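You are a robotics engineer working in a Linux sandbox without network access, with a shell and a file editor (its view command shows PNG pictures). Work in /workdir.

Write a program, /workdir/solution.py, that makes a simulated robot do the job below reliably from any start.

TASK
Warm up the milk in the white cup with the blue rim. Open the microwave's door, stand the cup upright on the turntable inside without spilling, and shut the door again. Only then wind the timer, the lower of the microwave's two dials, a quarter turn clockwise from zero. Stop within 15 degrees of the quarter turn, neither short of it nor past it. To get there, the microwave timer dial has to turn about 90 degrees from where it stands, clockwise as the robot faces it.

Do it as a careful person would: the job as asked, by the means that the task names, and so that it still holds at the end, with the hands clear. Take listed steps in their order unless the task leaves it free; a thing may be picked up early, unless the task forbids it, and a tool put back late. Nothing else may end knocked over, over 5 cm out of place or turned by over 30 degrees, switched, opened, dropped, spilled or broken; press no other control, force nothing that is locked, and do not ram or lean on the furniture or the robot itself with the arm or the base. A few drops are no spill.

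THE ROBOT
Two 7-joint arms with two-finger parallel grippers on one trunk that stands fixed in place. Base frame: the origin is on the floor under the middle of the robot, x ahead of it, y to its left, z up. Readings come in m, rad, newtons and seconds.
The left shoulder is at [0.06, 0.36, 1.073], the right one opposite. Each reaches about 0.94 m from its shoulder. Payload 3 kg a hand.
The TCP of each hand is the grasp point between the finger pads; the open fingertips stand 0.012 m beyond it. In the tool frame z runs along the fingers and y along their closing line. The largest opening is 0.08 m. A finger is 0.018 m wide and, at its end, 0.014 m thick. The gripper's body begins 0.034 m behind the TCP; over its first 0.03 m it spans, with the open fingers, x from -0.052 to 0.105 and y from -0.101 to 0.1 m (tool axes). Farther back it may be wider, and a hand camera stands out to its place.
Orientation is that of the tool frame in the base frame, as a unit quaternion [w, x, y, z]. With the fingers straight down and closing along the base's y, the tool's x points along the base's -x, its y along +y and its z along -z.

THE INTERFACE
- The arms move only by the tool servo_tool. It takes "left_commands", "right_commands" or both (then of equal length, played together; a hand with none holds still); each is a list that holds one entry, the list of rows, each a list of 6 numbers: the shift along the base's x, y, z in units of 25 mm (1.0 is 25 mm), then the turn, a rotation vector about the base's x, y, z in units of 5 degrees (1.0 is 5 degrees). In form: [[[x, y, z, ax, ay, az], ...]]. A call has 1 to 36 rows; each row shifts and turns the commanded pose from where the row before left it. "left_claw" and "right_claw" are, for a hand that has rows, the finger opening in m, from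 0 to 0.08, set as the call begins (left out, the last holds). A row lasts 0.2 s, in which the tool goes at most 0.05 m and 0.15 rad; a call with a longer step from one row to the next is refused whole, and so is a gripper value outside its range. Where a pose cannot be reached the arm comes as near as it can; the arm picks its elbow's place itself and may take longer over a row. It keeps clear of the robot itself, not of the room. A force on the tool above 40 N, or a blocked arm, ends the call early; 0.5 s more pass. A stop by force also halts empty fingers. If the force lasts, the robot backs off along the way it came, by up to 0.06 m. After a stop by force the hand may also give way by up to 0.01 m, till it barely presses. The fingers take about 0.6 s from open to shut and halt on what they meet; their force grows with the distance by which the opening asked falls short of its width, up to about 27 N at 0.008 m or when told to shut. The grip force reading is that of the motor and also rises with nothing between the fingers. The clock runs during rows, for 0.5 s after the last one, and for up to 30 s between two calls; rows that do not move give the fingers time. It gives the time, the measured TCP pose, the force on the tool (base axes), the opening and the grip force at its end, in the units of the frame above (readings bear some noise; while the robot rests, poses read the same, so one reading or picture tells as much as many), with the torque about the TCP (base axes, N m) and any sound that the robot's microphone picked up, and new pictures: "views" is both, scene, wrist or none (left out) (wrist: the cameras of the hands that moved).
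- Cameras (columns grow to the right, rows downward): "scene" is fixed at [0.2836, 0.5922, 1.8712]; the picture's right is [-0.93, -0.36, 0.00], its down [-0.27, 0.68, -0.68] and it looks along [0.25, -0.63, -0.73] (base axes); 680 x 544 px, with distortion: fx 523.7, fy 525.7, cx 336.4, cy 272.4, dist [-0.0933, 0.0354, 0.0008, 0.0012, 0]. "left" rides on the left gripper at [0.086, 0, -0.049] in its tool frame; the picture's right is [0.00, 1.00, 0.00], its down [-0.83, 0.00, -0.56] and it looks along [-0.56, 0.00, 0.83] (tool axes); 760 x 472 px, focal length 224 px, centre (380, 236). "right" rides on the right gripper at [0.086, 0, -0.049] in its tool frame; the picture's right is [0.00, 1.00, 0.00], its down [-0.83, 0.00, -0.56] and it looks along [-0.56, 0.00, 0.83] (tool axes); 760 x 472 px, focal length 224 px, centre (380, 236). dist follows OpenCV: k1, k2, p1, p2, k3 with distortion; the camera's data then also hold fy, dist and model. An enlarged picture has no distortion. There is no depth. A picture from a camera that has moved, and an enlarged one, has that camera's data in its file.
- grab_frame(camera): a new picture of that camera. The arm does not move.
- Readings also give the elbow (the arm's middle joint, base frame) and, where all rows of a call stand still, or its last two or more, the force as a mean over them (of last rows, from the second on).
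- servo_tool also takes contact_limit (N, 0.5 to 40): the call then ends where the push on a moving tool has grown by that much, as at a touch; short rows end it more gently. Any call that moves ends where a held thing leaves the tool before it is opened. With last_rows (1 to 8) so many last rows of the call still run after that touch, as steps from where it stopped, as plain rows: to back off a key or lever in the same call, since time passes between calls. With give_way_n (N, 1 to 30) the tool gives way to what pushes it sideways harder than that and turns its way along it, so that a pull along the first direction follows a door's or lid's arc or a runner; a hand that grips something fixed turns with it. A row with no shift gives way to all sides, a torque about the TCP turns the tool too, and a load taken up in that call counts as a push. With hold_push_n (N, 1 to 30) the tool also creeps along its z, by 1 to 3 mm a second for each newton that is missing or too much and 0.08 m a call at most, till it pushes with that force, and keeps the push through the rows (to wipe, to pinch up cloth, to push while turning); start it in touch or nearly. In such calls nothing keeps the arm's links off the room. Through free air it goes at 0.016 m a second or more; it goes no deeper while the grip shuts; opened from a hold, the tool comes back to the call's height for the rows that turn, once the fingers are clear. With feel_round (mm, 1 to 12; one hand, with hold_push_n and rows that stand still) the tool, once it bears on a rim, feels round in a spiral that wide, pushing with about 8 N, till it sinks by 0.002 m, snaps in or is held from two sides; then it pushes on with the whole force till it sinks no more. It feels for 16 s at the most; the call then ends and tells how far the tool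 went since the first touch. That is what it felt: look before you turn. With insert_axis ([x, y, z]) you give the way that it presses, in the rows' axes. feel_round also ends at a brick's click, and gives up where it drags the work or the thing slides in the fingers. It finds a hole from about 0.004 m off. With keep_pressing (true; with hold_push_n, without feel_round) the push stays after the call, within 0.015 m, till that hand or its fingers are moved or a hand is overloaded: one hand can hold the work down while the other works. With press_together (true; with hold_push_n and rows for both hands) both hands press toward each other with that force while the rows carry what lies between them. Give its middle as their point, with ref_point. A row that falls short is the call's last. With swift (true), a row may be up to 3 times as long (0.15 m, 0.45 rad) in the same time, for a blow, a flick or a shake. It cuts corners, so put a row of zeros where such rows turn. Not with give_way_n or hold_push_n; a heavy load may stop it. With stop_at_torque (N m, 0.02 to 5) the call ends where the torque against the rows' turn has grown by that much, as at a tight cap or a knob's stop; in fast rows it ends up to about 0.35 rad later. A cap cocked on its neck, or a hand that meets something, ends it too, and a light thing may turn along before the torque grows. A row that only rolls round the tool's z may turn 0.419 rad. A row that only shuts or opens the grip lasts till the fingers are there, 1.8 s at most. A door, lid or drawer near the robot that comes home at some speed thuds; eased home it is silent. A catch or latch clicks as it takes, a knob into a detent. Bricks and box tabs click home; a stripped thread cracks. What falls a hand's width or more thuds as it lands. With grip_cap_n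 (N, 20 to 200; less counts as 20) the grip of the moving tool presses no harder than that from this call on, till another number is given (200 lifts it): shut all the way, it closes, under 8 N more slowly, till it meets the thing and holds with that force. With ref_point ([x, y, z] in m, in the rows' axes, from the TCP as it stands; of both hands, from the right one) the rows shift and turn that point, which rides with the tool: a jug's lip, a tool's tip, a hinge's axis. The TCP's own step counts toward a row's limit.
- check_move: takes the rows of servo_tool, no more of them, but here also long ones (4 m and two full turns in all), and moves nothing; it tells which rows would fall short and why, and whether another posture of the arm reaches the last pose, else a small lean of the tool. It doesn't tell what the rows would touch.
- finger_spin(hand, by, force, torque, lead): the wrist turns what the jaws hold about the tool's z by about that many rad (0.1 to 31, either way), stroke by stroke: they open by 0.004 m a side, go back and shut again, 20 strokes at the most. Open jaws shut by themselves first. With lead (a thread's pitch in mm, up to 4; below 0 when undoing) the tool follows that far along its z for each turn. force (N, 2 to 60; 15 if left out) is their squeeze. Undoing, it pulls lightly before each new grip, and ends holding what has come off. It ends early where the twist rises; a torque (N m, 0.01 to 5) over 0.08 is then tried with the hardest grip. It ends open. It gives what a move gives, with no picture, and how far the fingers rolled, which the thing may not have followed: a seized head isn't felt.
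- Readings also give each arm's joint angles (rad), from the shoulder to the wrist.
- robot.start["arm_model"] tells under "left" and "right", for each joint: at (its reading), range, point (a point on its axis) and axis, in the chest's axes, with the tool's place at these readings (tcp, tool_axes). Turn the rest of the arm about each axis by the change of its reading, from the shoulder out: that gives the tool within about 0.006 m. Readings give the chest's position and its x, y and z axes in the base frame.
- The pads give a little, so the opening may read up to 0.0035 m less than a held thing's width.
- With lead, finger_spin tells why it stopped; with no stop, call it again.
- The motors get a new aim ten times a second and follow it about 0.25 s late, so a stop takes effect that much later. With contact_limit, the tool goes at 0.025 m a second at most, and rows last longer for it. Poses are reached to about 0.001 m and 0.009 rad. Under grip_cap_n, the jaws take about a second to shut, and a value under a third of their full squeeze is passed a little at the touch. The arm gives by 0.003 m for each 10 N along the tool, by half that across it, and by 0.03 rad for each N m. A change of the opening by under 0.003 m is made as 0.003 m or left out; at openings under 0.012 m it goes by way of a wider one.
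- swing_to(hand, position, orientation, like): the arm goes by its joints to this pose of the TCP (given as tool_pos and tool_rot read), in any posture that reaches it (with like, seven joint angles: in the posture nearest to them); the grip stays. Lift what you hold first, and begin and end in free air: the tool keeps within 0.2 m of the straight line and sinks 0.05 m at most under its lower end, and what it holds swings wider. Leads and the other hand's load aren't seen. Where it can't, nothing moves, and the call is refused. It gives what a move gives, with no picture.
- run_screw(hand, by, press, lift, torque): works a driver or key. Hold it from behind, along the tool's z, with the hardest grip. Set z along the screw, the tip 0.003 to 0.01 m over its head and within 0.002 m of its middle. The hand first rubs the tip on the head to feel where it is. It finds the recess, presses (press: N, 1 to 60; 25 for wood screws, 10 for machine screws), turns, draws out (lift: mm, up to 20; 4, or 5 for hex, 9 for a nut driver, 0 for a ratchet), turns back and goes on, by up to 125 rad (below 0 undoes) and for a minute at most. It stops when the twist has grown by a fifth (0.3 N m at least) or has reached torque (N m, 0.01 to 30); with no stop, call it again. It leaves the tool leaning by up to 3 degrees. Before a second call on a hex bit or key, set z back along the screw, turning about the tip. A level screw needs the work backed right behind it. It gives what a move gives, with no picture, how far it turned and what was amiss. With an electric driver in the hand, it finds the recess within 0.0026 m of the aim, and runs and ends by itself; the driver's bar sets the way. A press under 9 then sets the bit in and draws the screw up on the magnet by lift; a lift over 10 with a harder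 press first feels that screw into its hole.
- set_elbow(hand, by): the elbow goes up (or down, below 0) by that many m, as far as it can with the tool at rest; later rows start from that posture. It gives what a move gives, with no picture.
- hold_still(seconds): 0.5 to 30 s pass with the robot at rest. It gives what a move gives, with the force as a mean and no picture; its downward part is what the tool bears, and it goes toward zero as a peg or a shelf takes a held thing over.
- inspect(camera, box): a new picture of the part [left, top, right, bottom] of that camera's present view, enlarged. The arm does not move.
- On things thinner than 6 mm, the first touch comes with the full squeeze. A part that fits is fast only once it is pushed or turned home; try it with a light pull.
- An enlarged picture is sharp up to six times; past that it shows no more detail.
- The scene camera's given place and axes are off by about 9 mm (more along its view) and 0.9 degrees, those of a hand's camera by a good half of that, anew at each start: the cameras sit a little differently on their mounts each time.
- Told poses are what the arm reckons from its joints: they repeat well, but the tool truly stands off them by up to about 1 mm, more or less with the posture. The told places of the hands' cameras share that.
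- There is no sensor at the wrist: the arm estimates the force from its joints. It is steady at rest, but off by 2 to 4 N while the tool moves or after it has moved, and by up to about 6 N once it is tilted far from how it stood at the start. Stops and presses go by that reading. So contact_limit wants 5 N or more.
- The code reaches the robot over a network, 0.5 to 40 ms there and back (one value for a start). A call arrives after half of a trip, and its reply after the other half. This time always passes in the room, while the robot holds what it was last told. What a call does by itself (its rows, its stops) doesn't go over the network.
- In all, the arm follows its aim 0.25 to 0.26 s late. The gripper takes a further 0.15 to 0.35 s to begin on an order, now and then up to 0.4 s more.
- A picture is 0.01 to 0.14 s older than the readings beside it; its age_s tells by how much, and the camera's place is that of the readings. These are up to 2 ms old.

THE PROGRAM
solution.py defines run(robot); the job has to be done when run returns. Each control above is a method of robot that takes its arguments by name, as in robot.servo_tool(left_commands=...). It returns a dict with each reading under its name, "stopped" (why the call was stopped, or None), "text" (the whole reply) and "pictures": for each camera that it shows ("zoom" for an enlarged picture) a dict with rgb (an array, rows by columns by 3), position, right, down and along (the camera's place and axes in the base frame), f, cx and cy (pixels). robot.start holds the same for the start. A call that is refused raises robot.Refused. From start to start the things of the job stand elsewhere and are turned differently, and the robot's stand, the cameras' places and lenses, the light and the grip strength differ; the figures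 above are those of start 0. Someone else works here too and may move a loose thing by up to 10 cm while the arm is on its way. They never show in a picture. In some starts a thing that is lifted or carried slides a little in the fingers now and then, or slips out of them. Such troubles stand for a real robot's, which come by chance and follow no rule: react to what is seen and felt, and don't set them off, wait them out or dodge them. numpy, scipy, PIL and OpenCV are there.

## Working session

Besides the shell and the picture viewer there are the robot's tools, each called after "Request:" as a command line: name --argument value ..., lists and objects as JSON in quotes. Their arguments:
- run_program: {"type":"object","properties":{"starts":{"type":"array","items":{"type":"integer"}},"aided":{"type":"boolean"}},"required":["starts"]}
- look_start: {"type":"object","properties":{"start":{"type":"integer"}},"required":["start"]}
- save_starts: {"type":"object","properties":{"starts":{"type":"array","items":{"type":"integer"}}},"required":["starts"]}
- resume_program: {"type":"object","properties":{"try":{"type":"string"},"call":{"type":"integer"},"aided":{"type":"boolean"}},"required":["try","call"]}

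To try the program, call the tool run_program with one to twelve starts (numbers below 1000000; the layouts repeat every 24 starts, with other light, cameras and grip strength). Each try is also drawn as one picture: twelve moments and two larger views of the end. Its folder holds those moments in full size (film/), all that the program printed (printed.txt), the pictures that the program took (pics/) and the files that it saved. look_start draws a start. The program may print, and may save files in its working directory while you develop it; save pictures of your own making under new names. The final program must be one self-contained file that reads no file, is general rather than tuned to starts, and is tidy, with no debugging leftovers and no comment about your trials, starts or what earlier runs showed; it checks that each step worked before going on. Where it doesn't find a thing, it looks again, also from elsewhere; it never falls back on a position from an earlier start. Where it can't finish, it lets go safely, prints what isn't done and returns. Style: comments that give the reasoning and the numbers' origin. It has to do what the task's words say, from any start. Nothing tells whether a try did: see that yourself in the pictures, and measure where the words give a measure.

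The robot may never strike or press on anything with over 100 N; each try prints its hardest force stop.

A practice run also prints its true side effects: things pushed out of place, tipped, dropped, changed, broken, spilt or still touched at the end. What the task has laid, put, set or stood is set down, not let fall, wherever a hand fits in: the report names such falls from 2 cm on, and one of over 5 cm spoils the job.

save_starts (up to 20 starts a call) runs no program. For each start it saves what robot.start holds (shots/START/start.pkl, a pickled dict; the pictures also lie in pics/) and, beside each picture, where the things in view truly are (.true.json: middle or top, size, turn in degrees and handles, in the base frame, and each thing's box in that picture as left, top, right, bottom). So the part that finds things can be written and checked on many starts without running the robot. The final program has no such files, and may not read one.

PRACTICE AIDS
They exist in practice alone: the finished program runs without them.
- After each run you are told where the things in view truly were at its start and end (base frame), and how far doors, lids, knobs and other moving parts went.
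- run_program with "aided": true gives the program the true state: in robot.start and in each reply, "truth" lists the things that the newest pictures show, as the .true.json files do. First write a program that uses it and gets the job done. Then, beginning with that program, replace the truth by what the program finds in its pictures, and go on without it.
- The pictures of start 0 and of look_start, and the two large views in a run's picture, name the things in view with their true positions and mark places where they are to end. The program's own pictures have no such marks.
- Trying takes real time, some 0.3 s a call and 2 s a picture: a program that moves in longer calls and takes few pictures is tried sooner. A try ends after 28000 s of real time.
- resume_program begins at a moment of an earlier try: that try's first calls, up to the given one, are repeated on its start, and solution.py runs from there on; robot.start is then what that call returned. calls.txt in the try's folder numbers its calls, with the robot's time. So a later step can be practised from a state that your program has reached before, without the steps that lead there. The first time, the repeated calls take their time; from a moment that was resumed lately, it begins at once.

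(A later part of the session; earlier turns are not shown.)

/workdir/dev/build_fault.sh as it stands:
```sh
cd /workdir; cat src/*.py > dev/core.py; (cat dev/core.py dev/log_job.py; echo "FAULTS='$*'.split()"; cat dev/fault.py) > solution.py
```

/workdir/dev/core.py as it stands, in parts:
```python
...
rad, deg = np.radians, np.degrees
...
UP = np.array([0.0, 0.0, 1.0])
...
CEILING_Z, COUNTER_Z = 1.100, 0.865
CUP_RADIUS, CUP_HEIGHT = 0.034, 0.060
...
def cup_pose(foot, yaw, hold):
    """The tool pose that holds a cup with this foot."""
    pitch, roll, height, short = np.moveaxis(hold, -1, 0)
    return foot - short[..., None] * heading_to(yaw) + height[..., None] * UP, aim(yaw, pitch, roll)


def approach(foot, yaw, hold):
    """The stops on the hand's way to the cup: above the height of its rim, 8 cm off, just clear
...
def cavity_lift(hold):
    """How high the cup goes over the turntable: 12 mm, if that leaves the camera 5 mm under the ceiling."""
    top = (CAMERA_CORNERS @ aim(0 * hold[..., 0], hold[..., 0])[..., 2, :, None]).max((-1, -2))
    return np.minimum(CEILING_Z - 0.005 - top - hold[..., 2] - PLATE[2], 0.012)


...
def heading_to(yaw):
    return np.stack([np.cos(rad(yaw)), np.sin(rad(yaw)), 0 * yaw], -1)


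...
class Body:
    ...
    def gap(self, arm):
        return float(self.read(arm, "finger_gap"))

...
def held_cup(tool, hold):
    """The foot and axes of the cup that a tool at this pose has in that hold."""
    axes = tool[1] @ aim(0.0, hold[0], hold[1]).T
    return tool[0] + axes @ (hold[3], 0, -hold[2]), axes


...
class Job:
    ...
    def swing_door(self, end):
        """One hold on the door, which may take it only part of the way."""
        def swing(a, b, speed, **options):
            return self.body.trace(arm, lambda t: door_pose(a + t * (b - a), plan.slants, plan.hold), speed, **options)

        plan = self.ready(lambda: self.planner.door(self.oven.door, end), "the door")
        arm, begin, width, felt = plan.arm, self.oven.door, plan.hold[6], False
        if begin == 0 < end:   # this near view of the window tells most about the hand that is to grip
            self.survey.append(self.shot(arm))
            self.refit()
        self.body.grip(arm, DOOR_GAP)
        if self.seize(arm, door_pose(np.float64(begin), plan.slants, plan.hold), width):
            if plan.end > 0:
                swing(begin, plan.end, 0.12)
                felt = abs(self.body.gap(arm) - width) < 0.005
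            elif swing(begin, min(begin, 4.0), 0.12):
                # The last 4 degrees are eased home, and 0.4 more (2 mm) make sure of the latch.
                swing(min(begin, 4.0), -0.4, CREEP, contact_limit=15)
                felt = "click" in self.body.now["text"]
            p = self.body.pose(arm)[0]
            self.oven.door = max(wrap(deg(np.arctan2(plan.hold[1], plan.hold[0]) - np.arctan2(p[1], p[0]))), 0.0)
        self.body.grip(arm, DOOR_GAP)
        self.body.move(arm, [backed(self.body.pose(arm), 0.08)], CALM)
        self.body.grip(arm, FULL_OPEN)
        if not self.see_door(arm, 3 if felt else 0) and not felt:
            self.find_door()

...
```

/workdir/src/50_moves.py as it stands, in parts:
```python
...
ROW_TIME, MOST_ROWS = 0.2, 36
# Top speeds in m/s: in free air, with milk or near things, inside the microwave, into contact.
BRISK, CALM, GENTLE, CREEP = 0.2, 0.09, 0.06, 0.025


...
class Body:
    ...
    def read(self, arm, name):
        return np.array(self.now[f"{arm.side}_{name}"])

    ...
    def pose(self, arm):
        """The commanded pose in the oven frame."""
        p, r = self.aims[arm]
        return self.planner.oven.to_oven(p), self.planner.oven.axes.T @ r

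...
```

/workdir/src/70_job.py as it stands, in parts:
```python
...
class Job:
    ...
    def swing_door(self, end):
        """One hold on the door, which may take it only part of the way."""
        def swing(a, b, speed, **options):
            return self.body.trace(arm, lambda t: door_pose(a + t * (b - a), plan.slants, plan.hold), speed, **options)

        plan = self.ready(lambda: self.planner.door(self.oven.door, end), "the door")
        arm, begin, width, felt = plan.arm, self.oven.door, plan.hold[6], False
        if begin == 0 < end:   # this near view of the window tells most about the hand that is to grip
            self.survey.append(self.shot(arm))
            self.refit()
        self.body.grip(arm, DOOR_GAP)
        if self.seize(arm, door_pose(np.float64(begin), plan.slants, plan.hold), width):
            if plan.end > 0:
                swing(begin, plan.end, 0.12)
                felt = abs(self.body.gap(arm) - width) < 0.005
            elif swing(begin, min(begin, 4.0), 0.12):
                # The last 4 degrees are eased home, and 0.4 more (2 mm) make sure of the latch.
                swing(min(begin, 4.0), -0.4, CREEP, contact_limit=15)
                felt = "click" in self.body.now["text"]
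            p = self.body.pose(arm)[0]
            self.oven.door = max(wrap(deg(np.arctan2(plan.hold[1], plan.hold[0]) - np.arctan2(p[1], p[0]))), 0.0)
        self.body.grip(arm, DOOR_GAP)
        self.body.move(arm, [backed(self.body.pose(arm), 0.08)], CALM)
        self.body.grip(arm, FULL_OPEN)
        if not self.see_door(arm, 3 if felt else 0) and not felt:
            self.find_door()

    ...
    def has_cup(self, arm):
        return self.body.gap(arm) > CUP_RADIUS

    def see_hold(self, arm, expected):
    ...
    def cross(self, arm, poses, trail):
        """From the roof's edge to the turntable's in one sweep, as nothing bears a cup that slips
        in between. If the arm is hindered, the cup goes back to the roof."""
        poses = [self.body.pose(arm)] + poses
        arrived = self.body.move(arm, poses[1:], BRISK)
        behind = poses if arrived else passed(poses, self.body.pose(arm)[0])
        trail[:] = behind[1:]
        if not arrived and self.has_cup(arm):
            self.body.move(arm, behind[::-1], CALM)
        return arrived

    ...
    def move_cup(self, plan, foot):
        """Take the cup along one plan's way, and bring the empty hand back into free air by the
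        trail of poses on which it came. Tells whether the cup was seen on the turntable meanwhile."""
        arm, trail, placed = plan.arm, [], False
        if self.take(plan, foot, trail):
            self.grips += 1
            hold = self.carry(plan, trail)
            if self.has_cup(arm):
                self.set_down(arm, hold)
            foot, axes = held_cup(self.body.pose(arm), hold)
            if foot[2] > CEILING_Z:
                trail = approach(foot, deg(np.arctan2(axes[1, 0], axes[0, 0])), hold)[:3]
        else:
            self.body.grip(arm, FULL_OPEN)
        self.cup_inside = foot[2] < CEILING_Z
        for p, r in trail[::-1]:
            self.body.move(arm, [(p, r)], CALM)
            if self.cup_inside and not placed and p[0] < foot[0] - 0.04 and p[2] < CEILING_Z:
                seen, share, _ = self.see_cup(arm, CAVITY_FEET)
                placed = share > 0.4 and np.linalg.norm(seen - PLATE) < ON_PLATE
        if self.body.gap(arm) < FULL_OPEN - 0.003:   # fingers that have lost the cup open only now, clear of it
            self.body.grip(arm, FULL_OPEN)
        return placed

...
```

```bash
cd /workdir && for s in 15 16; do echo == $s; sed 's/np.float64//g; s/array//g' runs/019_start$s/log.txt | sed -n '/^found/,$p' | grep -v "reach\|view\|n 441\|n 18696\|n 7200" | cut -c1-210 | awk '/^found|^plan|^take|^!!|move_cup|Stopped/ {print; if ($0 ~ /^take/) on=1; if ($0 ~ /move_cup/) on=0; next} on {print}' | head -50; done
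```

```text
== 15
found (([ 0.1784, -0.2016,  1.13  ]), (104.0)) true (([ 0.1786, -0.2018,  1.13  ]), 104, 0)
plan carry NONE
plan stage left room 1.08 hold=[5.    0.    0.065 0.004] yaw=0.0 end=-30.0 cpu 0.4
take True
   hold [65.5  4.8] share 0.97 true [64.9  4.8] tilt 1 foot [ 0.1792 -0.203   1.13  ] # 24
      play 2 t 153.6 left [ 0.1743 -0.2019  1.1969] F [-2.0, 0.2, -7.3] T [0.52, -0.41, -0.12] gap 0.0646 29.7  
   hold [65.6  4.8] share 0.90 true [64.9  4.8] tilt 1 foot [ 0.1792 -0.203   1.132 ] # 25
      play 9 t 156.8 left [ 0.0806 -0.201   1.201 ] F [-0.3, -0.8, -7.3] T [0.44, -0.37, 0.11] gap 0.0646 30.0  
   hold [65.9  5.1] share 1.00 true [65.   4.5] tilt 1 foot [ 0.0851 -0.2023  1.136 ] # 26
      play 15 t 160.5 left [ 0.0816 -0.156   1.2053] F [-3.4, -0.3, -8.8] T [0.44, -0.78, 0.02] gap 0.0646 29.8  
   hold [66.3  4.9] share 0.97 true [65.3  5.5] tilt 1 foot [ 0.0856 -0.1601  1.14  ] # 27
      play 17 t 164.5 left [ 0.0811 -0.156   1.195 ] F [-2.3, -0.5, -5.2] T [0.28, -0.68, 0.06] gap 0.0646 29.7 STOP stopped in row 17 (left hand): the force on the tool changed by as much as was asked; the com
      play 6 t 166.7 left [ 0.0811 -0.1559  1.195 ] F [-2.6, -0.4, -5.8] T [0.26, -0.6, 0.05] gap 0.0796 0.0  
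      play 5 t 168.2 left [ 0.0396 -0.1323  1.1984] F [-3.4, 0.3, -2.7] T [0.22, -0.44, -0.12] gap 0.0796 0.1  
      play 4 t 169.5 left [ 0.0119 -0.1164  1.2014] F [-2.8, -0.4, -4.5] T [0.29, -0.53, 0.06] gap 0.0796 0.1  
      play 5 t 171.0 left [-0.001  -0.1094  1.2419] F [-0.2, 0.3, -6.1] T [0.32, -0.56, 0.04] gap 0.0796 0.1  
move_cup False t 171.0
found (([ 0.0851, -0.1596,  1.13  ]), (76.0)) true (([ 0.0842, -0.1601,  1.13  ]), 77, 0)
plan carry left room 0.97 hold=[18.     0.     0.046  0.006] yaw=15.0 spot=[ 0.141 -0.158  0.912] spot_yaw=20.0 gate_yaw=40.0 cpu 0.8
take True
!! FAULT sill
   hold [46.4  5.3] share 0.95 true [46.1  5.7] tilt 0 foot [ 0.0849 -0.1608  1.13  ] # 36
      play 2 t 190.9 left [ 0.0793 -0.1612  1.1814] F [1.3, 0.8, -7.4] T [0.49, -0.35, 0.17] gap 0.0661 30.1  
   hold [46.4  5.1] share 0.93 true [46.4  5.5] tilt 0 foot [ 0.0849 -0.1608  1.135 ] # 37
      play 2 t 192.0 left [ 0.0794 -0.1611  1.1823] F [1.8, 0.7, -7.9] T [0.55, -0.33, 0.17] gap 0.0661 30.2  
   hold [46.9  5.3] share 0.95 true [46.3  5.4] tilt 0 foot [ 0.0849 -0.1608  1.136 ] # 38
      play 12 t 195.0 left [ 0.0808 -0.162   1.1867] F [3.0, 1.7, -4.3] T [0.14, 0.12, 0.33] gap 0.0661 29.3  
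   hold [46.9  4.9] share 0.97 true [46.7  4.7] tilt 0 foot [ 0.0847 -0.1595  1.14  ] # 39
      play 19 t 197.3 left [-0.0641 -0.1619  1.1444] F [2.5, 1.3, -3.7] T [0.25, -0.01, 0.27] gap 0.0398 0.0 STOP stopped in row 9 (left hand): the held thing left the tool; the commanded pose is now the measur
   TRACE FAILED
      play 17 t 201.2 left [ 0.0799 -0.1623  1.1864] F [2.0, 0.0, -2.4] T [0.1, 0.05, 0.24] gap 0.0 20.6  
      play 6 t 203.0 left [ 0.0433 -0.1939  1.19  ] F [1.3, 0.7, -2.6] T [0.21, 0.11, 0.12] gap 0.0 20.9  
      play 4 t 204.3 left [ 0.0191 -0.2145  1.1936] F [2.3, 1.7, -4.8] T [0.31, 0.02, 0.2] gap 0.0 20.8  
      play 7 t 206.2 left [ 0.007  -0.2233  1.2529] F [2.6, 0.1, -2.5] T [0.27, -0.08, 0.31] gap 0.0 20.5  
      play 6 t 208.6 left [ 0.007  -0.2233  1.253 ] F [2.6, 0.2, -2.7] T [0.29, -0.09, 0.31] gap 0.0801 0.0  
move_cup False t 208.6
Stopped: the cup is not seen standing on the microwave or in it. Not done: stand the cup on the turntable, shut the door, wind the timer.
== 16
found (([ 0.1297, -0.1033,  1.13  ]), (80.0)) true (([ 0.1283, -0.1046,  1.1305]), 80, 0)
plan carry left room 0.63 hold=[26.     0.     0.043  0.008] yaw=22.5 spot=[ 0.111 -0.141  0.912] spot_yaw=30.0 gate_yaw=30.0 cpu 0.2
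take True
!! FAULT sill
   hold [42.7  8.6] share 0.95 true [42.5  6.9] tilt 0 foot [ 0.129  -0.1053  1.1305] # 24
      play 2 t 169.3 left [ 0.1228 -0.1065  1.1789] F [1.0, 2.2, -2.7] T [0.08, 0.21, 0.1] gap 0.0665 28.4  
   hold [43.   8.5] share 0.95 true [42.4  6.3] tilt 0 foot [ 0.129  -0.1053  1.1365] # 25
      play 5 t 171.0 left [ 0.0782 -0.1064  1.1792] F [1.8, 3.7, -1.3] T [-0.13, 0.28, -0.02] gap 0.0665 28.8  
   hold [42.9  8.7] share 0.95 true [42.7  6.5] tilt 0 foot [ 0.0845 -0.1045  1.1365] # 26
      play 5 t 172.7 left [ 0.0787 -0.1449  1.1831] F [0.8, 4.2, -2.2] T [-0.1, 0.28, 0.12] gap 0.0665 29.2  
   hold [42.7  8.3] share 0.95 true [42.6  6.6] tilt 0 foot [ 0.0852 -0.143   1.1405] # 27
      play 19 t 177.2 left [ 0.0541 -0.1684  0.9666] F [1.5, 2.7, -1.6] T [-0.16, 0.22, 0.26] gap 0.0665 29.1  
   hold [42.6  8.1] share 0.78 true [43.1  6.5] tilt 0 foot [ 0.0604 -0.1662  0.9235] # 28
      play 20 t 181.6 left [ 0.0542 -0.1685  0.9552] F [1.5, 3.3, 1.3] T [-0.13, 0.13, 0.23] gap 0.0665 29.0 STOP stopped in row 18 (left hand): the force on the tool changed by as much as was asked; the comman
      play 6 t 183.5 left [ 0.0542 -0.1685  0.9553] F [1.2, 3.3, 1.6] T [-0.17, 0.14, 0.19] gap 0.0801 0.0  
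      play 2 t 184.5 left [ 0.0526 -0.1687  0.9661] F [0.9, 3.7, -1.0] T [0.01, 0.17, 0.18] gap 0.0801 0.1  
      play 12 t 187.4 left [-0.0668 -0.1448  0.9669] F [2.0, 2.7, 0.3] T [0.14, 0.34, 0.23] gap 0.0801 0.0  ['heard: crash']
      play 20 t 192.2 left [-0.0672 -0.145   1.1828] F [1.8, 3.0, -0.5] T [0.12, 0.38, 0.02] gap 0.0801 0.1  
move_cup False t 192.2
Stopped: the cup is not seen standing on the microwave or in it. Not done: stand the cup on the turntable, shut the door, wind the timer.
```

```bash
cd /workdir && for s in 1; do echo == $s; sed 's/np.float64//g; s/array//g' runs/019_start$s/log.txt | sed -n '/^found/,$p' | grep -v "reach\|view\|n 441\|n 18696\|n 7200" | cut -c1-210 | awk '/^found|^plan|^take|^!!|move_cup|Stopped/ {print; if ($0 ~ /^take/) on=1; if ($0 ~ /move_cup/) on=0; next} on {print}' | tail -42; done
```

```text
== 1
   hold [51.9  2.3] share 1.00 true [52.8  3.2] tilt 0 foot [ 0.086  -0.1885  1.1303] # 48
      play 2 t 293.4 left [ 0.0835 -0.1873  1.1883] F [-2.1, 3.4, -1.7] T [-0.16, -0.02, -0.44] gap 0.0673 23.6  
   hold [51.8  2.3] share 1.00 true [53.   2.7] tilt 0 foot [ 0.086  -0.1885  1.1353] # 49
      play 2 t 294.5 left [ 0.0821 -0.1874  1.1902] F [-0.1, 2.2, 0.4] T [-0.02, 0.1, -0.25] gap 0.0673 24.0  
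   hold [59.1  2.8] share 0.90 true [59.9  3.8] tilt 0 foot [ 0.0855 -0.1891  1.1303] # 50
      play 6 t 297.6 left [ 0.082  -0.1875  1.1902] F [-0.7, 1.9, -0.3] T [0.0, 0.1, -0.26] gap 0.0802 0.1  
      play 6 t 299.4 left [ 0.0477 -0.1745  1.2199] F [-1.5, 3.3, 0.3] T [-0.12, 0.08, -0.38] gap 0.0802 0.1  
      play 4 t 300.7 left [ 0.0244 -0.1663  1.2403] F [-2.3, 2.0, 0.4] T [0.02, 0.06, -0.33] gap 0.0802 0.1  
      play 3 t 301.8 left [ 0.0135 -0.1618  1.261 ] F [-1.4, 2.0, 1.1] T [-0.1, 0.12, -0.3] gap 0.0802 0.1  
move_cup False t 301.8
found (([ 0.0854, -0.1891,  1.13  ]), (112.0)) true (([ 0.0855, -0.1891,  1.1303]), 112, 0)
plan carry NONE
plan stage left room 1.41 hold=[ 52.    180.      0.053   0.   ] yaw=-20.0 end=-50.0 cpu 0.4
take True
      play 2 t 323.3 left [ 0.0854 -0.1897  1.1881] F [-0.9, 1.6, -0.8] T [-0.12, 0.09, -0.27] gap 0.0669 23.7  
      play 2 t 324.2 left [ 0.0848 -0.1894  1.189 ] F [-2.2, 1.8, -2.9] T [-0.05, -0.08, -0.28] gap 0.0669 24.2  
      play 15 t 327.7 left [ 0.0848 -0.1895  1.1927] F [-1.4, 1.9, -1.2] T [-0.12, 0.03, 0.0] gap 0.0669 24.2  
      play 18 t 331.5 left [ 0.0847 -0.1892  1.1835] F [-0.7, 1.8, 1.1] T [-0.11, 0.12, -0.01] gap 0.0669 23.4 STOP stopped in row 16 (left hand): the force on the tool changed by as much as was asked; the comm
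      play 6 t 333.4 left [ 0.0847 -0.1892  1.1835] F [-0.8, 1.5, 1.0] T [-0.07, 0.11, 0.0] gap 0.0802 0.1  
      play 5 t 334.9 left [ 0.0611 -0.1612  1.214 ] F [-1.5, 1.0, 0.8] T [0.03, 0.05, -0.15] gap 0.0802 0.2  
      play 4 t 336.2 left [ 0.045  -0.1421  1.235 ] F [-0.7, 2.6, 0.0] T [-0.15, 0.06, -0.18] gap 0.0802 0.1  
      play 3 t 337.4 left [ 0.0378 -0.1336  1.2541] F [-2.1, 1.9, -2.2] T [-0.14, -0.23, -0.18] gap 0.0802 0.0  
move_cup False t 337.4
found (([ 0.0848, -0.1889,  1.13  ]), (82.0)) true (([ 0.0846, -0.1887,  1.1303]), 83, 0)
plan carry right room 0.99 hold=[18.     0.     0.046  0.006] yaw=22.5 spot=[ 0.115 -0.181  0.912] spot_yaw=10.0 gate_yaw=10.0 cpu 0.4
take True
!! FAULT sill
   hold [45.8  5.3] share 0.95 true [45.7  6.9] tilt 0 foot [ 0.0854 -0.1894  1.1303] # 67
      play 2 t 371.6 right [ 0.079  -0.1909  1.1813] F [-2.7, -0.8, -4.7] T [-0.22, -0.34, -0.11] gap 0.0665 24.2  
   hold [45.7  5.3] share 0.95 true [46.   6.8] tilt 0 foot [ 0.0861 -0.1901  1.1353] # 68
      play 2 t 372.7 right [ 0.079  -0.1907  1.1818] F [-2.8, -0.5, -4.9] T [-0.21, -0.32, -0.15] gap 0.0665 24.2  
   hold [45.7  5.3] share 0.93 true [45.5  6.4] tilt 0 foot [ 0.0854 -0.1894  1.1363] # 69
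      play 7 t 374.8 right [ 0.0794 -0.1815  1.1852] F [-2.6, -1.1, -3.1] T [-0.23, -0.33, 0.04] gap 0.0665 24.1  
   hold [45.6  4.9] share 0.93 true [45.9  6.6] tilt 0 foot [ 0.0861 -0.1815  1.1393] # 70
      play 19 t 377.0 right [-0.0609 -0.1814  1.1835] F [-1.2, -0.7, 0.4] T [-0.51, -0.21, 0.15] gap 0.0179 0.0 STOP stopped in row 7 (right hand): the held thing left the tool; the commanded pose is now the me
   TRACE FAILED
      play 6 t 378.7 right [-0.1078 -0.1904  1.1877] F [-1.4, 0.3, 0.1] T [-0.4, -0.16, 0.01] gap 0.0 17.1  
      play 4 t 380.1 right [-0.139  -0.1956  1.1913] F [-0.9, 0.7, -1.8] T [-0.37, -0.34, 0.02] gap 0.0 17.9  
      play 7 t 382.0 right [-0.1543 -0.1983  1.2508] F [-2.9, -0.1, -1.0] T [-0.41, -0.1, -0.15] gap 0.0 17.5  
      play 6 t 384.5 right [-0.1542 -0.1984  1.2508] F [-2.8, -0.2, -1.1] T [-0.41, -0.08, -0.13] gap 0.0802 0.0  
move_cup False t 384.5
Stopped: the cup is not seen standing on the microwave or in it. Not done: stand the cup on the turntable, shut the door, wind the timer.
```

```bash
cd /workdir && ls runs | tr '\n' ' '; echo; grep -l "left the tool" runs/*/log.txt runs/*/printed.txt 2>/dev/null; for r in runs/*_start1 runs/*_start15; do echo $r; ls $r | head -5 | tr '\n' ' '; echo; tail -3 $r/printed.txt | cut -c1-160; done
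```

```text
003_start0 004_start0 005_start0 006_start0 007_start0 008_start0 009_start1 009_start11 009_start16 009_start2 009_start3 009_start9 010_start28 010_start29 010_start30 010_start31 010_start33 010_start34 010_start39 010_start40 010_start41 010_start43 010_start44 010_start47 011_start0 011_start15 012_start48 012_start49 012_start50 012_start51 012_start52 012_start53 012_start54 012_start55 012_start56 012_start57 012_start58 012_start59 013_start58 014_start58 015_start58 016_start58 016_start60 016_start61 016_start62 016_start63 016_start64 016_start65 016_start66 016_start67 016_start68 016_start69 016_start70 017_start58 017_start60 017_start61 017_start62 017_start66 017_start67 017_start68 017_start69 017_start70 017_start71 017_start73 017_start74 018_start75 018_start76 018_start77 018_start78 018_start79 018_start80 018_start81 018_start82 018_start83 018_start87 018_start88 018_start97 019_start0 019_start1 019_start15 019_start16 
runs/010_start31/log.txt
runs/017_start66/log.txt
runs/018_start87/log.txt
runs/019_start1/log.txt
runs/019_start15/log.txt
runs/004_start0/printed.txt
runs/009_start1
01_oven.pkl 02_oven.pkl 03_oven.pkl 04_cup.pkl 05_oven.pkl 

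runs/019_start1
001_sightoven.pkl 002_sightoven.pkl 003_sightoven.pkl 004_sightoven.pkl 005_sightoven.pkl 
Stopped: the cup is not seen standing on the microwave or in it. Not done: stand the cup on the turntable, shut the door, wind the timer.
      reach right  t 422.4 [-1.154 -0.351 -0.04   2.002 -0.007  1.698 -0.286] astray 0.005 cpu 0.0

runs/011_start15
001_sightoven.pkl 002_sightoven.pkl 003_sightoven.pkl 004_sightoven.pkl 005_findoven.pkl 
      reach right  t 318.4 [-1.152 -0.351 -0.038  2.    -0.01   1.7   -0.288] astray 0.005 cpu 0.0
The milk is in the microwave, the door is shut and the timer is wound.

runs/019_start15
001_sightoven.pkl 002_sightoven.pkl 003_sightoven.pkl 004_sightoven.pkl 005_sightoven.pkl 
Stopped: the cup is not seen standing on the microwave or in it. Not done: stand the cup on the turntable, shut the door, wind the timer.
      reach left  t 242.2 [-1.154 -0.353 -0.04   2.004 -0.007  1.698 -0.286] astray 0.005 cpu 0.9
```

View /workdir/runs/019_start15/film.png

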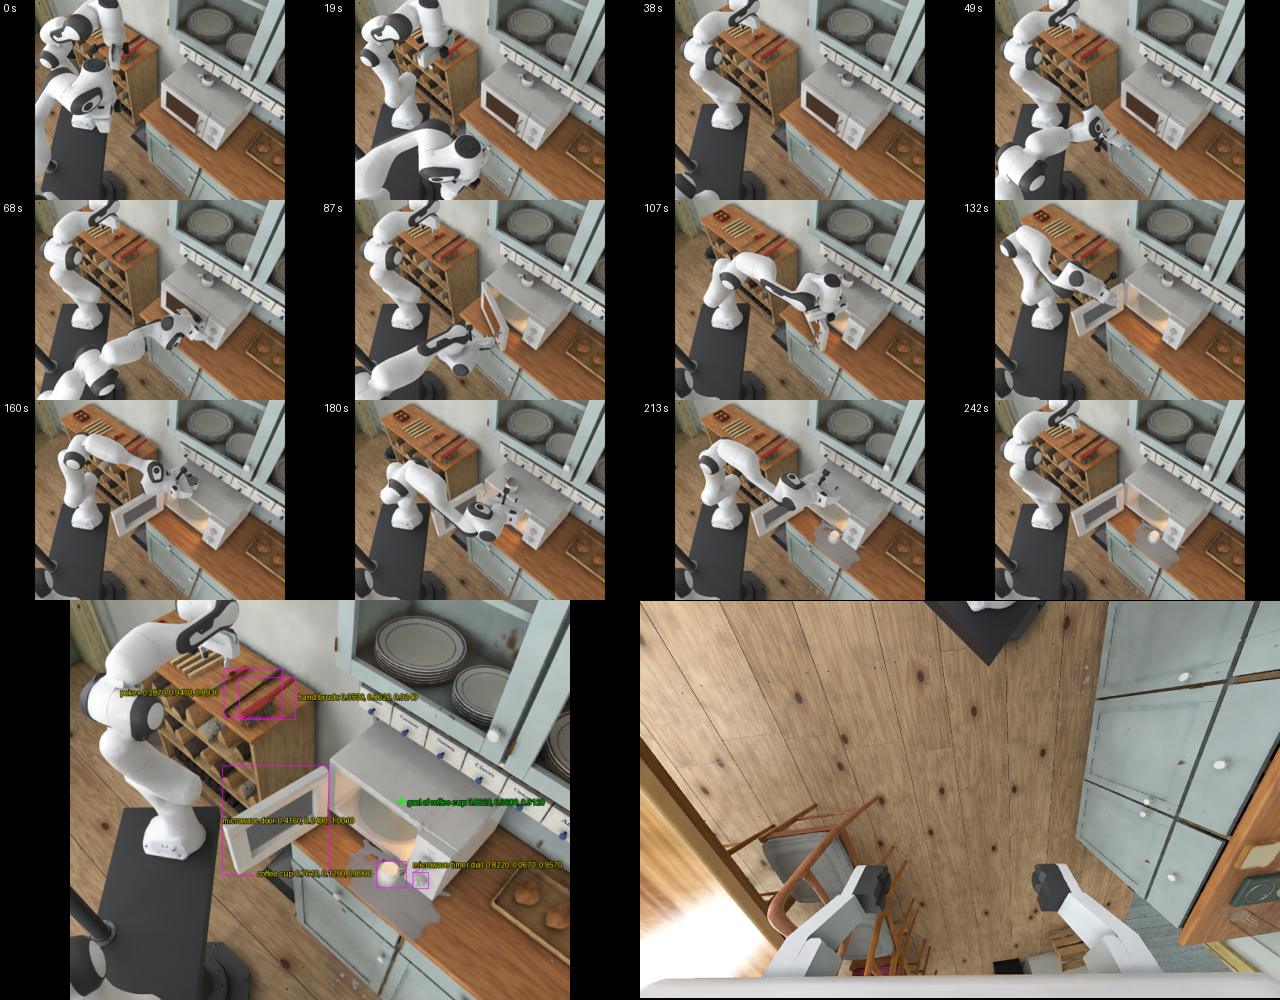

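```bash
cd /workdir && python - <<'E'
def sub(f,a,b):
    s=open(f).read(); assert s.count(a)==1,(f,a,s.count(a)); open(f,'w').write(s.replace(a,b))
sub('src/50_moves.py','''# Top speeds in m/s: in free air, with milk or near things, inside the microwave, into contact.
BRISK, CALM, GENTLE, CREEP = 0.2, 0.09, 0.06, 0.025
''','''# Top speeds in m/s: empty in free air, on a long way with the door or the cup, near things,
# inside the microwave, into contact.
BRISK, STEADY, CALM, GENTLE, CREEP = 0.2, 0.12, 0.09, 0.06, 0.025
''')
sub('src/70_job.py','swing(begin, plan.end, 0.12)','swing(begin, plan.end, STEADY)')
sub('src/70_job.py','swing(begin, min(begin, 4.0), 0.12)','swing(begin, min(begin, 4.0), STEADY)')
sub('src/70_job.py','''        """From the roof's edge to the turntable's in one sweep, as nothing bears a cup that slips
        in between. If the arm is hindered, the cup goes back to the roof."""''','''        """From the roof's edge to the turntable's in one even move, as there is nowhere to stand
        the cup in between. If the arm is hindered, the cup goes back to the roof."""''')
sub('src/70_job.py','poses[1:], BRISK)','poses[1:], STEADY)')
sub('src/70_job.py','''            foot, axes = held_cup(self.body.pose(arm), hold)
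            if foot[2] > CEILING_Z:
                trail = approach(foot, deg(np.arctan2(axes[1, 0], axes[0, 0])), hold)[:3]
''','''            # Wherever the cup has come to stand, the fingers first leave it straight backward.
            foot, axes = held_cup(self.body.pose(arm), hold)
            yaw = deg(np.arctan2(axes[1, 0], axes[0, 0]))
            if foot[2] > CEILING_Z:
                trail = approach(foot, yaw, hold)[:3]
            else:
                clear = cup_pose(foot + cavity_lift(hold) * UP - 0.05 * heading_to(yaw), yaw, hold)
                trail = [pose for pose in trail if pose[0][0] < clear[0][0] - 0.005] + [clear]
''')
E
sed -n '/def move_cup/,/return placed/p' src/70_job.py
```

```text
    def move_cup(self, plan, foot):
        """Take the cup along one plan's way, and bring the empty hand back into free air by the
        trail of poses on which it came. Tells whether the cup was seen on the turntable meanwhile."""
        arm, trail, placed = plan.arm, [], False
        if self.take(plan, foot, trail):
            self.grips += 1
            hold = self.carry(plan, trail)
            if self.has_cup(arm):
                self.set_down(arm, hold)
            # Wherever the cup has come to stand, the fingers first leave it straight backward.
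            foot, axes = held_cup(self.body.pose(arm), hold)
            yaw = deg(np.arctan2(axes[1, 0], axes[0, 0]))
            if foot[2] > CEILING_Z:
                trail = approach(foot, yaw, hold)[:3]
            else:
                clear = cup_pose(foot + cavity_lift(hold) * UP - 0.05 * heading_to(yaw), yaw, hold)
                trail = [pose for pose in trail if pose[0][0] < clear[0][0] - 0.005] + [clear]
        else:
            self.body.grip(arm, FULL_OPEN)
        self.cup_inside = foot[2] < CEILING_Z
        for p, r in trail[::-1]:
            self.body.move(arm, [(p, r)], CALM)
            if self.cup_inside and not placed and p[0] < foot[0] - 0.04 and p[2] < CEILING_Z:
                seen, share, _ = self.see_cup(arm, CAVITY_FEET)
                placed = share > 0.4 and np.linalg.norm(seen - PLATE) < ON_PLATE
        if self.body.gap(arm) < FULL_OPEN - 0.003:   # fingers that have lost the cup open only now, clear of it
            self.body.grip(arm, FULL_OPEN)
        return placed
```

```bash
cd /workdir && python - <<'E'
def sub(f,a,b):
    s=open(f).read(); assert s.count(a)==1,(f,a,s.count(a)); open(f,'w').write(s.replace(a,b))
sub('src/70_job.py','''        return self.body.gap(arm) > CUP_RADIUS
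''','''        """Fingers that have lost the cup press on nothing till they meet."""
        return self.body.gap(arm) > CUP_RADIUS and self.body.read(arm, "grip_force") > 5
''')
E
sh dev/build_fault.sh sill hinder lostbar2 dialslip && python -c "import solution"; grep -n "FAULT\|door seen\|door now\|plan door\|SEIZE\|view" runs/019_start0/log.txt | cut -c1-150 | head -40
```

```text
1:!! FAULT sight1
4:!! FAULT sight2
10:   view left [np.float64(30.0)]
13:   view left [np.float64(30.0), np.float64(-10.0)]
17:   view right [np.float64(0.0)]
20:   view right [np.float64(0.0), np.float64(-50.0)]
23:plan door left room 0.96 hold=[ -0.037  -0.317   1.069   0.     55.    180.      0.012] slants=[  0. -15.] end=99.0 cpu 0.6
30:!! FAULT lostbar
36:!! FAULT blind
38:   view left [np.float64(20.399999999999977)]
39:   door seen 39.4 share 0.82 true 39.6
40:door now 39.40991624079788 t 92.0
41:plan door left room 1.39 hold=[ -0.037  -0.317   1.069   0.     55.    180.      0.012] slants=[-15. -15.] end=99.0 cpu 0.6
50:   door seen 98.5 share 0.50 true 99.4
51:door now 99.0 t 120.4
53:   view left [np.float64(0.0)]
57:   view left [np.float64(0.0), np.float64(-45.0)]
86:   view right [np.float64(0.0)]
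91:   view right [np.float64(0.0), np.float64(-30.0)]
108:!! FAULT sill
128:   view right [np.float64(0.0)]
132:   view right [np.float64(0.0), np.float64(15.0)]
164:plan door left room 1.12 hold=[ -0.037  -0.317   1.074   0.     68.    180.      0.012] slants=[0. 0.] end=0.0 cpu 0.4
175:   door seen -0.0 share 1.00 true -0.0
176:door now 0.0 t 305.9
```

Request:
run_program --starts '[0,1,15,16]' --aided true

```text
start 0: the program ran to its end; ended at 372 s after 221 calls; force stops 1, the hardest at 40 N; side effects: none; picture: runs/020_start0/film.png
truly, at the start (base frame, m): microwave door middle [0.706, 0.046, 1.001], turned to 0.0 degrees (shut 0.0, open 100.0); coffee cup middle [0.762, -0.054, 1.16], turned -172.0 degrees; microwave timer dial middle [0.678, -0.184, 0.957], turned to 0.0 degrees (shut 0.0, open 300.0); microwave power dial middle [0.678, -0.184, 1.054], turned to 180.0 degrees (shut 0.0, open 180.0)
truly, at the end (base frame, m): microwave door middle [0.706, 0.046, 1.001], turned to -0.0 degrees (shut 0.0, open 100.0); coffee cup middle [0.867, 0.051, 0.942], turned 112.0 degrees; microwave timer dial middle [0.678, -0.184, 0.957], turned to 86.4 degrees (shut 0.0, open 300.0)
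truly, parts that move: microwave door turns from 0 (shut) to 100 (open) degrees: 0 at the start, 0 to 99.6 on the way, -0 at the end; microwave timer dial turns from 0 (shut) to 300 (open) degrees: 0 at the start, 0 to 90.2 on the way, 86.4 at the end; microwave power dial turns from 0 (shut) to 180 (open) degrees: 180 at the start, 180 to 180 on the way, 180 at the end; caraway drawer slides from 0 (shut) to 117 (open) mm: 0 at the start, 0 to 0 on the way, 0 at the end; nutmeg drawer slides from 0 (shut) to 117 (open) mm: 0 at the start, 0 to 0 on the way, 0 at the end; ginger drawer slides from 0 (shut) to 117 (open) mm: 0 at the start, 0 to 0 on the way, 0 at the end; paprika drawer slides from 0 (shut) to 117 (open) mm: 0 at the start, 0 to 0 on the way, 0 at the end; cloves drawer slides from 0 (shut) to 117 (open) mm: 0 at the start, 0 to 0 on the way, 0 at the end
The milk is in the microwave, the door is shut and the timer is wound.

start 1: the program ran to its end; ended at 517 s after 293 calls; force stops 0; side effects: none; picture: runs/020_start1/film.png
truly, at the start (base frame, m): microwave door middle [0.749, 0.108, 1.001], turned to 0.0 degrees (shut 0.0, open 100.0); coffee cup middle [0.806, 0.176, 1.16], turned -94.0 degrees; microwave timer dial middle [0.892, -0.074, 0.957], turned to 0.0 degrees (shut 0.0, open 300.0)
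truly, at the end (base frame, m): microwave door middle [0.749, 0.108, 1.001], turned to 0.0 degrees (shut 0.0, open 100.0); coffee cup middle [0.852, 0.153, 0.942], turned -171.0 degrees; microwave timer dial middle [0.892, -0.074, 0.957], turned to 90.0 degrees (shut 0.0, open 300.0); hand brush middle [0.424, 0.721, 0.924], turned -135.0 degrees; lighter trigger middle [0.26, 0.91, 0.91], slid to -0.0 (shut 0.0, open 0.005); stick lighter middle [0.232, 0.882, 0.895], turned -135.0 degrees; poker middle [0.358, 0.806, 0.893], turned -132.0 degrees; kindling stick middle [0.148, 0.982, 0.893], turned -138.0 degrees; kindling stick middle [0.115, 1.012, 0.893], turned -137.0 degrees
truly, parts that move: microwave door turns from 0 (shut) to 100 (open) degrees: 0 at the start, 0 to 99 on the way, 0 at the end; microwave timer dial turns from 0 (shut) to 300 (open) degrees: 0 at the start, 0 to 93 on the way, 90 at the end; microwave power dial turns from 0 (shut) to 180 (open) degrees: 180 at the start, 180 to 180 on the way, 180 at the end; caraway drawer slides from 0 (shut) to 117 (open) mm: 0 at the start, 0 to 0 on the way, 0 at the end; pepper drawer slides from 0 (shut) to 117 (open) mm: 0 at the start, 0 to 0 on the way, 0 at the end; ginger drawer slides from 0 (shut) to 117 (open) mm: 0 at the start, 0 to 0 on the way, 0 at the end; microwave turntable turns from 0 (shut) to 90 (open) degrees: 0 at the start, 0 to 920 on the way, 920 at the end; fennel drawer slides from 0 (shut) to 117 (open) mm: 0 at the start, 0 to 0 on the way, 0 at the end
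FAILED 0.06 right [-0.96   0.014  1.299  2.251  2.108  0.661 -0.195] [-0.071   0.0026  0.4057  2.2566  2.1192  0.6772 -0.1963] None
      HOP FAILED 0.12 right [ 1.984 -0.08  -1.63   2.246  2.107  0.62  -0.244] [-0.071   0.0026  0.4057  2.2566  2.1192  0.6772 -0.1963] None
      HOP FAILED 0.049 right [ 0.639  0.002 -0.307  2.258  2.126  0.684 -0.204] [-0.071   0.0026  0.4057  2.2566  2.1192  0.6772 -0.1963] None
      HOP FAILED 0.048 right [ 0.635  0.003 -0.304  2.258  2.128  0.684 -0.206] [-0.071   0.0026  0.4057  2.2566  2.1192  0.6772 -0.1963] None
      reach right REACH FAILED t 100.1 [ 0.635  0.003 -0.304  2.258  2.128  0.684 -0.206] astray 0.048 cpu 0.1
   TRAVEL FAILED
   dial seen 92.0 contrast 9.41 true 92.0
      reach right  t 516.9 [-1.152 -0.349 -0.038  2.002 -0.007  1.696 -0.288] astray 0.005 cpu 0.0
The milk is in the microwave, the door is shut and the timer is wound.

start 15: the program ran to its end; ended at 425 s after 259 calls; force stops 0; side effects: none; picture: runs/020_start15/film.png
truly, at the start (base frame, m): microwave door middle [0.679, 0.249, 1.001], turned to 0.0 degrees (shut 0.0, open 100.0); coffee cup middle [0.803, 0.353, 1.16], turned 149.0 degrees; microwave timer dial middle [0.822, 0.067, 0.957], turned to 0.0 degrees (shut 0.0, open 300.0)
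truly, at the end (base frame, m): microwave door middle [0.679, 0.249, 1.001], turned to -0.0 degrees (shut 0.0, open 100.0); microwave timer dial middle [0.822, 0.067, 0.957], turned to 89.7 degrees (shut 0.0, open 300.0); hand brush middle [0.353, 0.862, 0.924], turned -135.0 degrees; poker middle [0.287, 0.947, 0.893], turned -132.0 degrees
truly, parts that move: microwave door turns from 0 (shut) to 100 (open) degrees: 0 at the start, 0 to 99 on the way, -0 at the end; microwave timer dial turns from 0 (shut) to 300 (open) degrees: 0 at the start, 0 to 92.8 on the way, 89.7 at the end; microwave power dial turns from 0 (shut) to 180 (open) degrees: 180 at the start, 180 to 180 on the way, 180 at the end; caraway drawer slides from 0 (shut) to 117 (open) mm: 0 at the start, 0 to 0 on the way, 0 at the end; ginger drawer slides from 0 (shut) to 117 (open) mm: 0 at the start, 0 to 0 on the way, 0 at the end; pepper drawer slides from 0 (shut) to 117 (open) mm: 0 at the start, 0 to 0 on the way, 0 at the end; fennel drawer slides from 0 (shut) to 117 (open) mm: 0 at the start, 0 to 0 on the way, 0 at the end; nutmeg drawer slides from 0 (shut) to 117 (open) mm: 0 at the start, 0 to 0 on the way, 0 at the end
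The milk is in the microwave, the door is shut and the timer is wound.

start 16: the program ran to its end; ended at 352 s after 194 calls; force stops 0; side effects: none; picture: runs/020_start16/film.png
truly, at the start (base frame, m): microwave door middle [0.749, 0.249, 1.001], turned to 0.0 degrees (shut 0.0, open 100.0); coffee cup middle [0.774, 0.392, 1.16], turned 125.0 degrees; microwave timer dial middle [0.892, 0.067, 0.957], turned to 0.0 degrees (shut 0.0, open 300.0); fennel drawer middle [0.808, 0.512, 1.34], slid to 0.0 (shut 0.0, open 0.117); pepper drawer middle [0.808, 0.512, 1.245], slid to 0.0 (shut 0.0, open 0.117); dinner plate middle [0.869, 0.472, 1.428], turned -137.0 degrees; dinner plate middle [0.868, 0.472, 1.437], turned -136.0 degrees; dinner plate middle [0.869, 0.472, 1.446], turned -136.0 degrees; dinner plate middle [0.869, 0.473, 1.455], turned -134.0 degrees; dinner plate middle [0.868, 0.472, 1.464], turned -134.0 degrees
truly, at the end (base frame, m): microwave door middle [0.749, 0.249, 1.001], turned to -0.0 degrees (shut 0.0, open 100.0); coffee cup middle [0.947, 0.353, 0.942], turned -108.0 degrees; microwave timer dial middle [0.892, 0.067, 0.957], turned to 88.8 degrees (shut 0.0, open 300.0); hand brush middle [0.424, 0.862, 0.924], turned -135.0 degrees
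truly, parts that move: microwave door turns from 0 (shut) to 100 (open) degrees: 0 at the start, 0 to 99 on the way, -0 at the end; microwave timer dial turns from 0 (shut) to 300 (open) degrees: 0 at the start, 0 to 92.3 on the way, 88.8 at the end; fennel drawer slides from 0 (shut) to 117 (open) mm: 0 at the start, 0 to 0 on the way, 0 at the end; pepper drawer slides from 0 (shut) to 117 (open) mm: 0 at the start, 0 to 0 on the way, 0 at the end; caraway drawer slides from 0 (shut) to 117 (open) mm: 0 at the start, 0 to 0 on the way, 0 at the end; ginger drawer slides from 0 (shut) to 117 (open) mm: 0 at the start, 0 to 0 on the way, 0 at the end; microwave power dial turns from 0 (shut) to 180 (open) degrees: 180 at the start, 180 to 180 on the way, 180 at the end; nutmeg drawer slides from 0 (shut) to 117 (open) mm: 0 at the start, 0 to 0 on the way, 0 at the end
The milk is in the microwave, the door is shut and the timer is wound.
```

```bash
cd /workdir && sed 's/np.float64//g; s/array//g' runs/020_start0/log.txt | grep -n "STOP\|FAULT\|FAILED" | cut -c1-250; echo; sed 's/np.float64//g; s/array//g' runs/020_start0/log.txt | sed -n '/FAULT sill/,/^door now/p' | grep -v "n 18696\|reach" | cut -c1-190 | head -120 | awk 'NR>28'
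```

```text
62:      play 17 t 125.4 right [ 0.0837 -0.1828  1.1831] F [-0.1, -0.3, -1.4] T [0.14, -0.04, -0.03] gap 0.0669 26.4 STOP stopped in row 13 (right hand): the force on the tool changed by as much as was asked; the commanded pose now lies on the row's 
89:!! FAULT sill
97:!! FAULT hinder
100:      play 18 t 170.1 right [ 0.08   -0.2201  1.1798] F [0.9, 0.3, -0.4] T [0.19, -0.11, -0.23] gap 0.0669 27.0 STOP stopped in row 15 (right hand): the force on the tool changed by as much as was asked; the commanded pose now lies on the row's l
142:      play 21 t 219.9 right [ 0.1754 -0.1795  0.9621] F [3.4, 3.2, 0.7] T [0.21, -0.13, -0.53] gap 0.0666 26.9 STOP stopped in row 19 (right hand): the force on the tool changed by as much as was asked; the commanded pose now lies on the row's li
157:!! FAULT lostbar2
169:      play 6 t 278.2 left [-0.2968 -0.1233  1.0689] F [1.3, 0.7, -0.5] T [-0.15, 0.22, -0.09] gap 0.012 26.9 STOP stopped in row 1 (left hand): the force on the tool passed its limit at 40 N (the readings are from after the stop); the commanded p
184:!! FAULT dialslip

   cup seen [ 0.0854 -0.2228  1.13  ] share 0.72 err [ 3.1 -3.5] elev 40 dist 0.14 n 441 true head -70 tilt 0 # 40
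      play 4 t 195.1 right [ 0.036  -0.2     1.1839] F [2.6, 0.8, -0.6] T [0.12, -0.13, -0.28] gap 0.0798 0.0  
   cup seen [ 0.0846 -0.222   1.13  ] share 0.68 err [ 2.4 -2.8] elev 49 dist 0.11 n 441 true head -70 tilt 0 # 41
      play 6 t 196.9 right [ 0.0802 -0.2183  1.1799] F [3.2, 2.0, -0.8] T [0.26, -0.07, -0.52] gap 0.0798 0.1  
   cup seen [ 0.0853 -0.2217  1.13  ] share 0.47 err [ 3.  -2.5] elev 71 dist 0.09 n 441 true head -70 tilt 0 # 42
      play 6 t 199.1 right [ 0.0807 -0.2182  1.1801] F [4.1, 1.9, 0.3] T [0.28, 0.0, -0.52] gap 0.0666 27.1  
take True
   hold [47.3  3.3] share 0.82 true [49.6  1.4] tilt 0 foot [ 0.0823 -0.2182  1.1305] # 43
      play 2 t 200.2 right [ 0.0807 -0.2177  1.1855] F [3.1, 0.8, -2.5] T [0.29, -0.08, -0.41] gap 0.0666 26.6  
   hold [47.3  3.1] share 0.82 true [50.   1.2] tilt 0 foot [ 0.0822 -0.2172  1.1355] # 44
      play 2 t 201.3 right [ 0.08   -0.2181  1.1857] F [4.7, 2.9, -1.5] T [0.28, 0.07, -0.65] gap 0.0666 27.1  
   hold [47.3  2.8] share 0.82 true [49.2  1.2] tilt 0 foot [ 0.0813 -0.2182  1.1365] # 45
      play 7 t 203.3 right [ 0.08   -0.2203  1.19  ] F [2.8, 2.6, -3.1] T [0.16, -0.12, -0.53] gap 0.0666 27.3  
   hold [47.3  3.2] share 0.82 true [49.5  0.9] tilt 0 foot [ 0.081  -0.2199  1.1405] # 46
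      play 31 t 210.2 right [ 0.0541 -0.1895  0.9742] F [1.7, 2.1, -1.1] T [0.15, 0.06, -0.41] gap 0.0666 27.4  
   hold [47.1  2.5] share 0.78 true [49.7  1.7] tilt 0 foot [ 0.0559 -0.189   0.9245] # 47
      play 11 t 213.1 right [ 0.1262 -0.1715  0.9739] F [2.3, 3.8, -1.0] T [0.26, -0.04, -0.55] gap 0.0666 26.7  
   hold [47.   2.3] share 0.75 true [49.4  0.4] tilt 0 foot [ 0.1268 -0.1706  0.9245] # 48
      play 8 t 215.4 right [ 0.1757 -0.1793  0.9735] F [2.2, 4.1, -3.3] T [0.23, -0.24, -0.58] gap 0.0666 27.4  
   hold [46.7  2.6] share 0.68 true [50.   1.1] tilt 0 foot [ 0.1768 -0.1793  0.9235] # 49
      play 21 t 219.9 right [ 0.1754 -0.1795  0.9621] F [3.4, 3.2, 0.7] T [0.21, -0.13, -0.53] gap 0.0666 26.9 STOP stopped in row 19 (right hand): the force on the tool changed by as much a
      play 6 t 222.0 right [ 0.1753 -0.1795  0.9621] F [3.4, 3.4, 0.2] T [0.17, -0.13, -0.51] gap 0.0795 0.0  
      play 6 t 223.7 right [ 0.1262 -0.1709  0.9744] F [4.8, 2.1, -1.5] T [0.24, -0.21, -0.38] gap 0.0795 0.1  
   cup seen [ 0.1788 -0.1807  0.912 ] share 0.53 err [ 2.  -1.4] elev 51 dist 0.12 n 7200 true head -57 tilt 0 # 50
   cup seen [ 0.18   -0.1808  0.912 ] share 0.75 err [ 3.2 -1.4] elev 51 dist 0.12 n 441 true head -57 tilt 0 # 51
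      play 8 t 226.0 right [ 0.0551 -0.1895  0.9741] F [3.4, 1.8, -1.5] T [0.31, -0.24, -0.37] gap 0.0795 0.1  
      play 12 t 228.9 right [-0.0658 -0.2204  0.9741] F [3.0, 2.4, 0.6] T [0.28, 0.11, -0.54] gap 0.0795 0.1  
      play 20 t 233.4 right [-0.0654 -0.2209  1.1901] F [4.8, 0.5, -2.2] T [0.15, -0.26, -0.27] gap 0.0795 0.1  
move_cup True t 233.4
plan door left room 1.51 hold=[ -0.037  -0.317   1.069   0.     55.    180.      0.012] slants=[-15. -15.] end=0.0 cpu 0.3
      play 6 t 247.8 left [-0.2893  0.1285  1.1346] F [-1.9, -1.5, 0.9] T [0.05, -0.05, 0.06] gap 0.0461 0.0  
      play 26 t 253.5 left [-0.3074  0.0872  1.0689] F [-1.1, 1.1, 2.2] T [-0.15, 0.15, 0.23] gap 0.0461 0.1  
      play 6 t 255.6 left [-0.3081  0.0875  1.0689] F [-5.4, 2.3, 2.6] T [-0.14, -0.06, 0.33] gap 0.0142 27.1  
!! FAULT lostbar2
      play 15 t 259.1 left [-0.2969 -0.1214  1.0688] F [-4.7, 0.0, -0.4] T [-0.2, 0.17, 0.61] gap 0.0141 27.1  
      play 6 t 261.6 left [-0.2969 -0.1214  1.0688] F [-0.8, 1.3, -0.5] T [-0.28, 0.18, 0.12] gap 0.0459 0.2  
      play 6 t 263.3 left [-0.2969 -0.1214  1.0688] F [-0.7, 1.2, -0.5] T [-0.28, 0.19, 0.11] gap 0.0459 0.0  
      play 8 t 265.5 left [-0.3067 -0.0763  1.1344] F [-1.5, -0.5, -0.1] T [-0.09, 0.08, 0.17] gap 0.0459 0.1  
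      play 6 t 267.6 left [-0.3066 -0.0764  1.1344] F [-1.3, -0.4, -0.1] T [-0.09, 0.1, 0.16] gap 0.0798 0.1  
   door seen 60.8 share 0.46 true 61.2
door now 60.76342058024722 t 267.6
```

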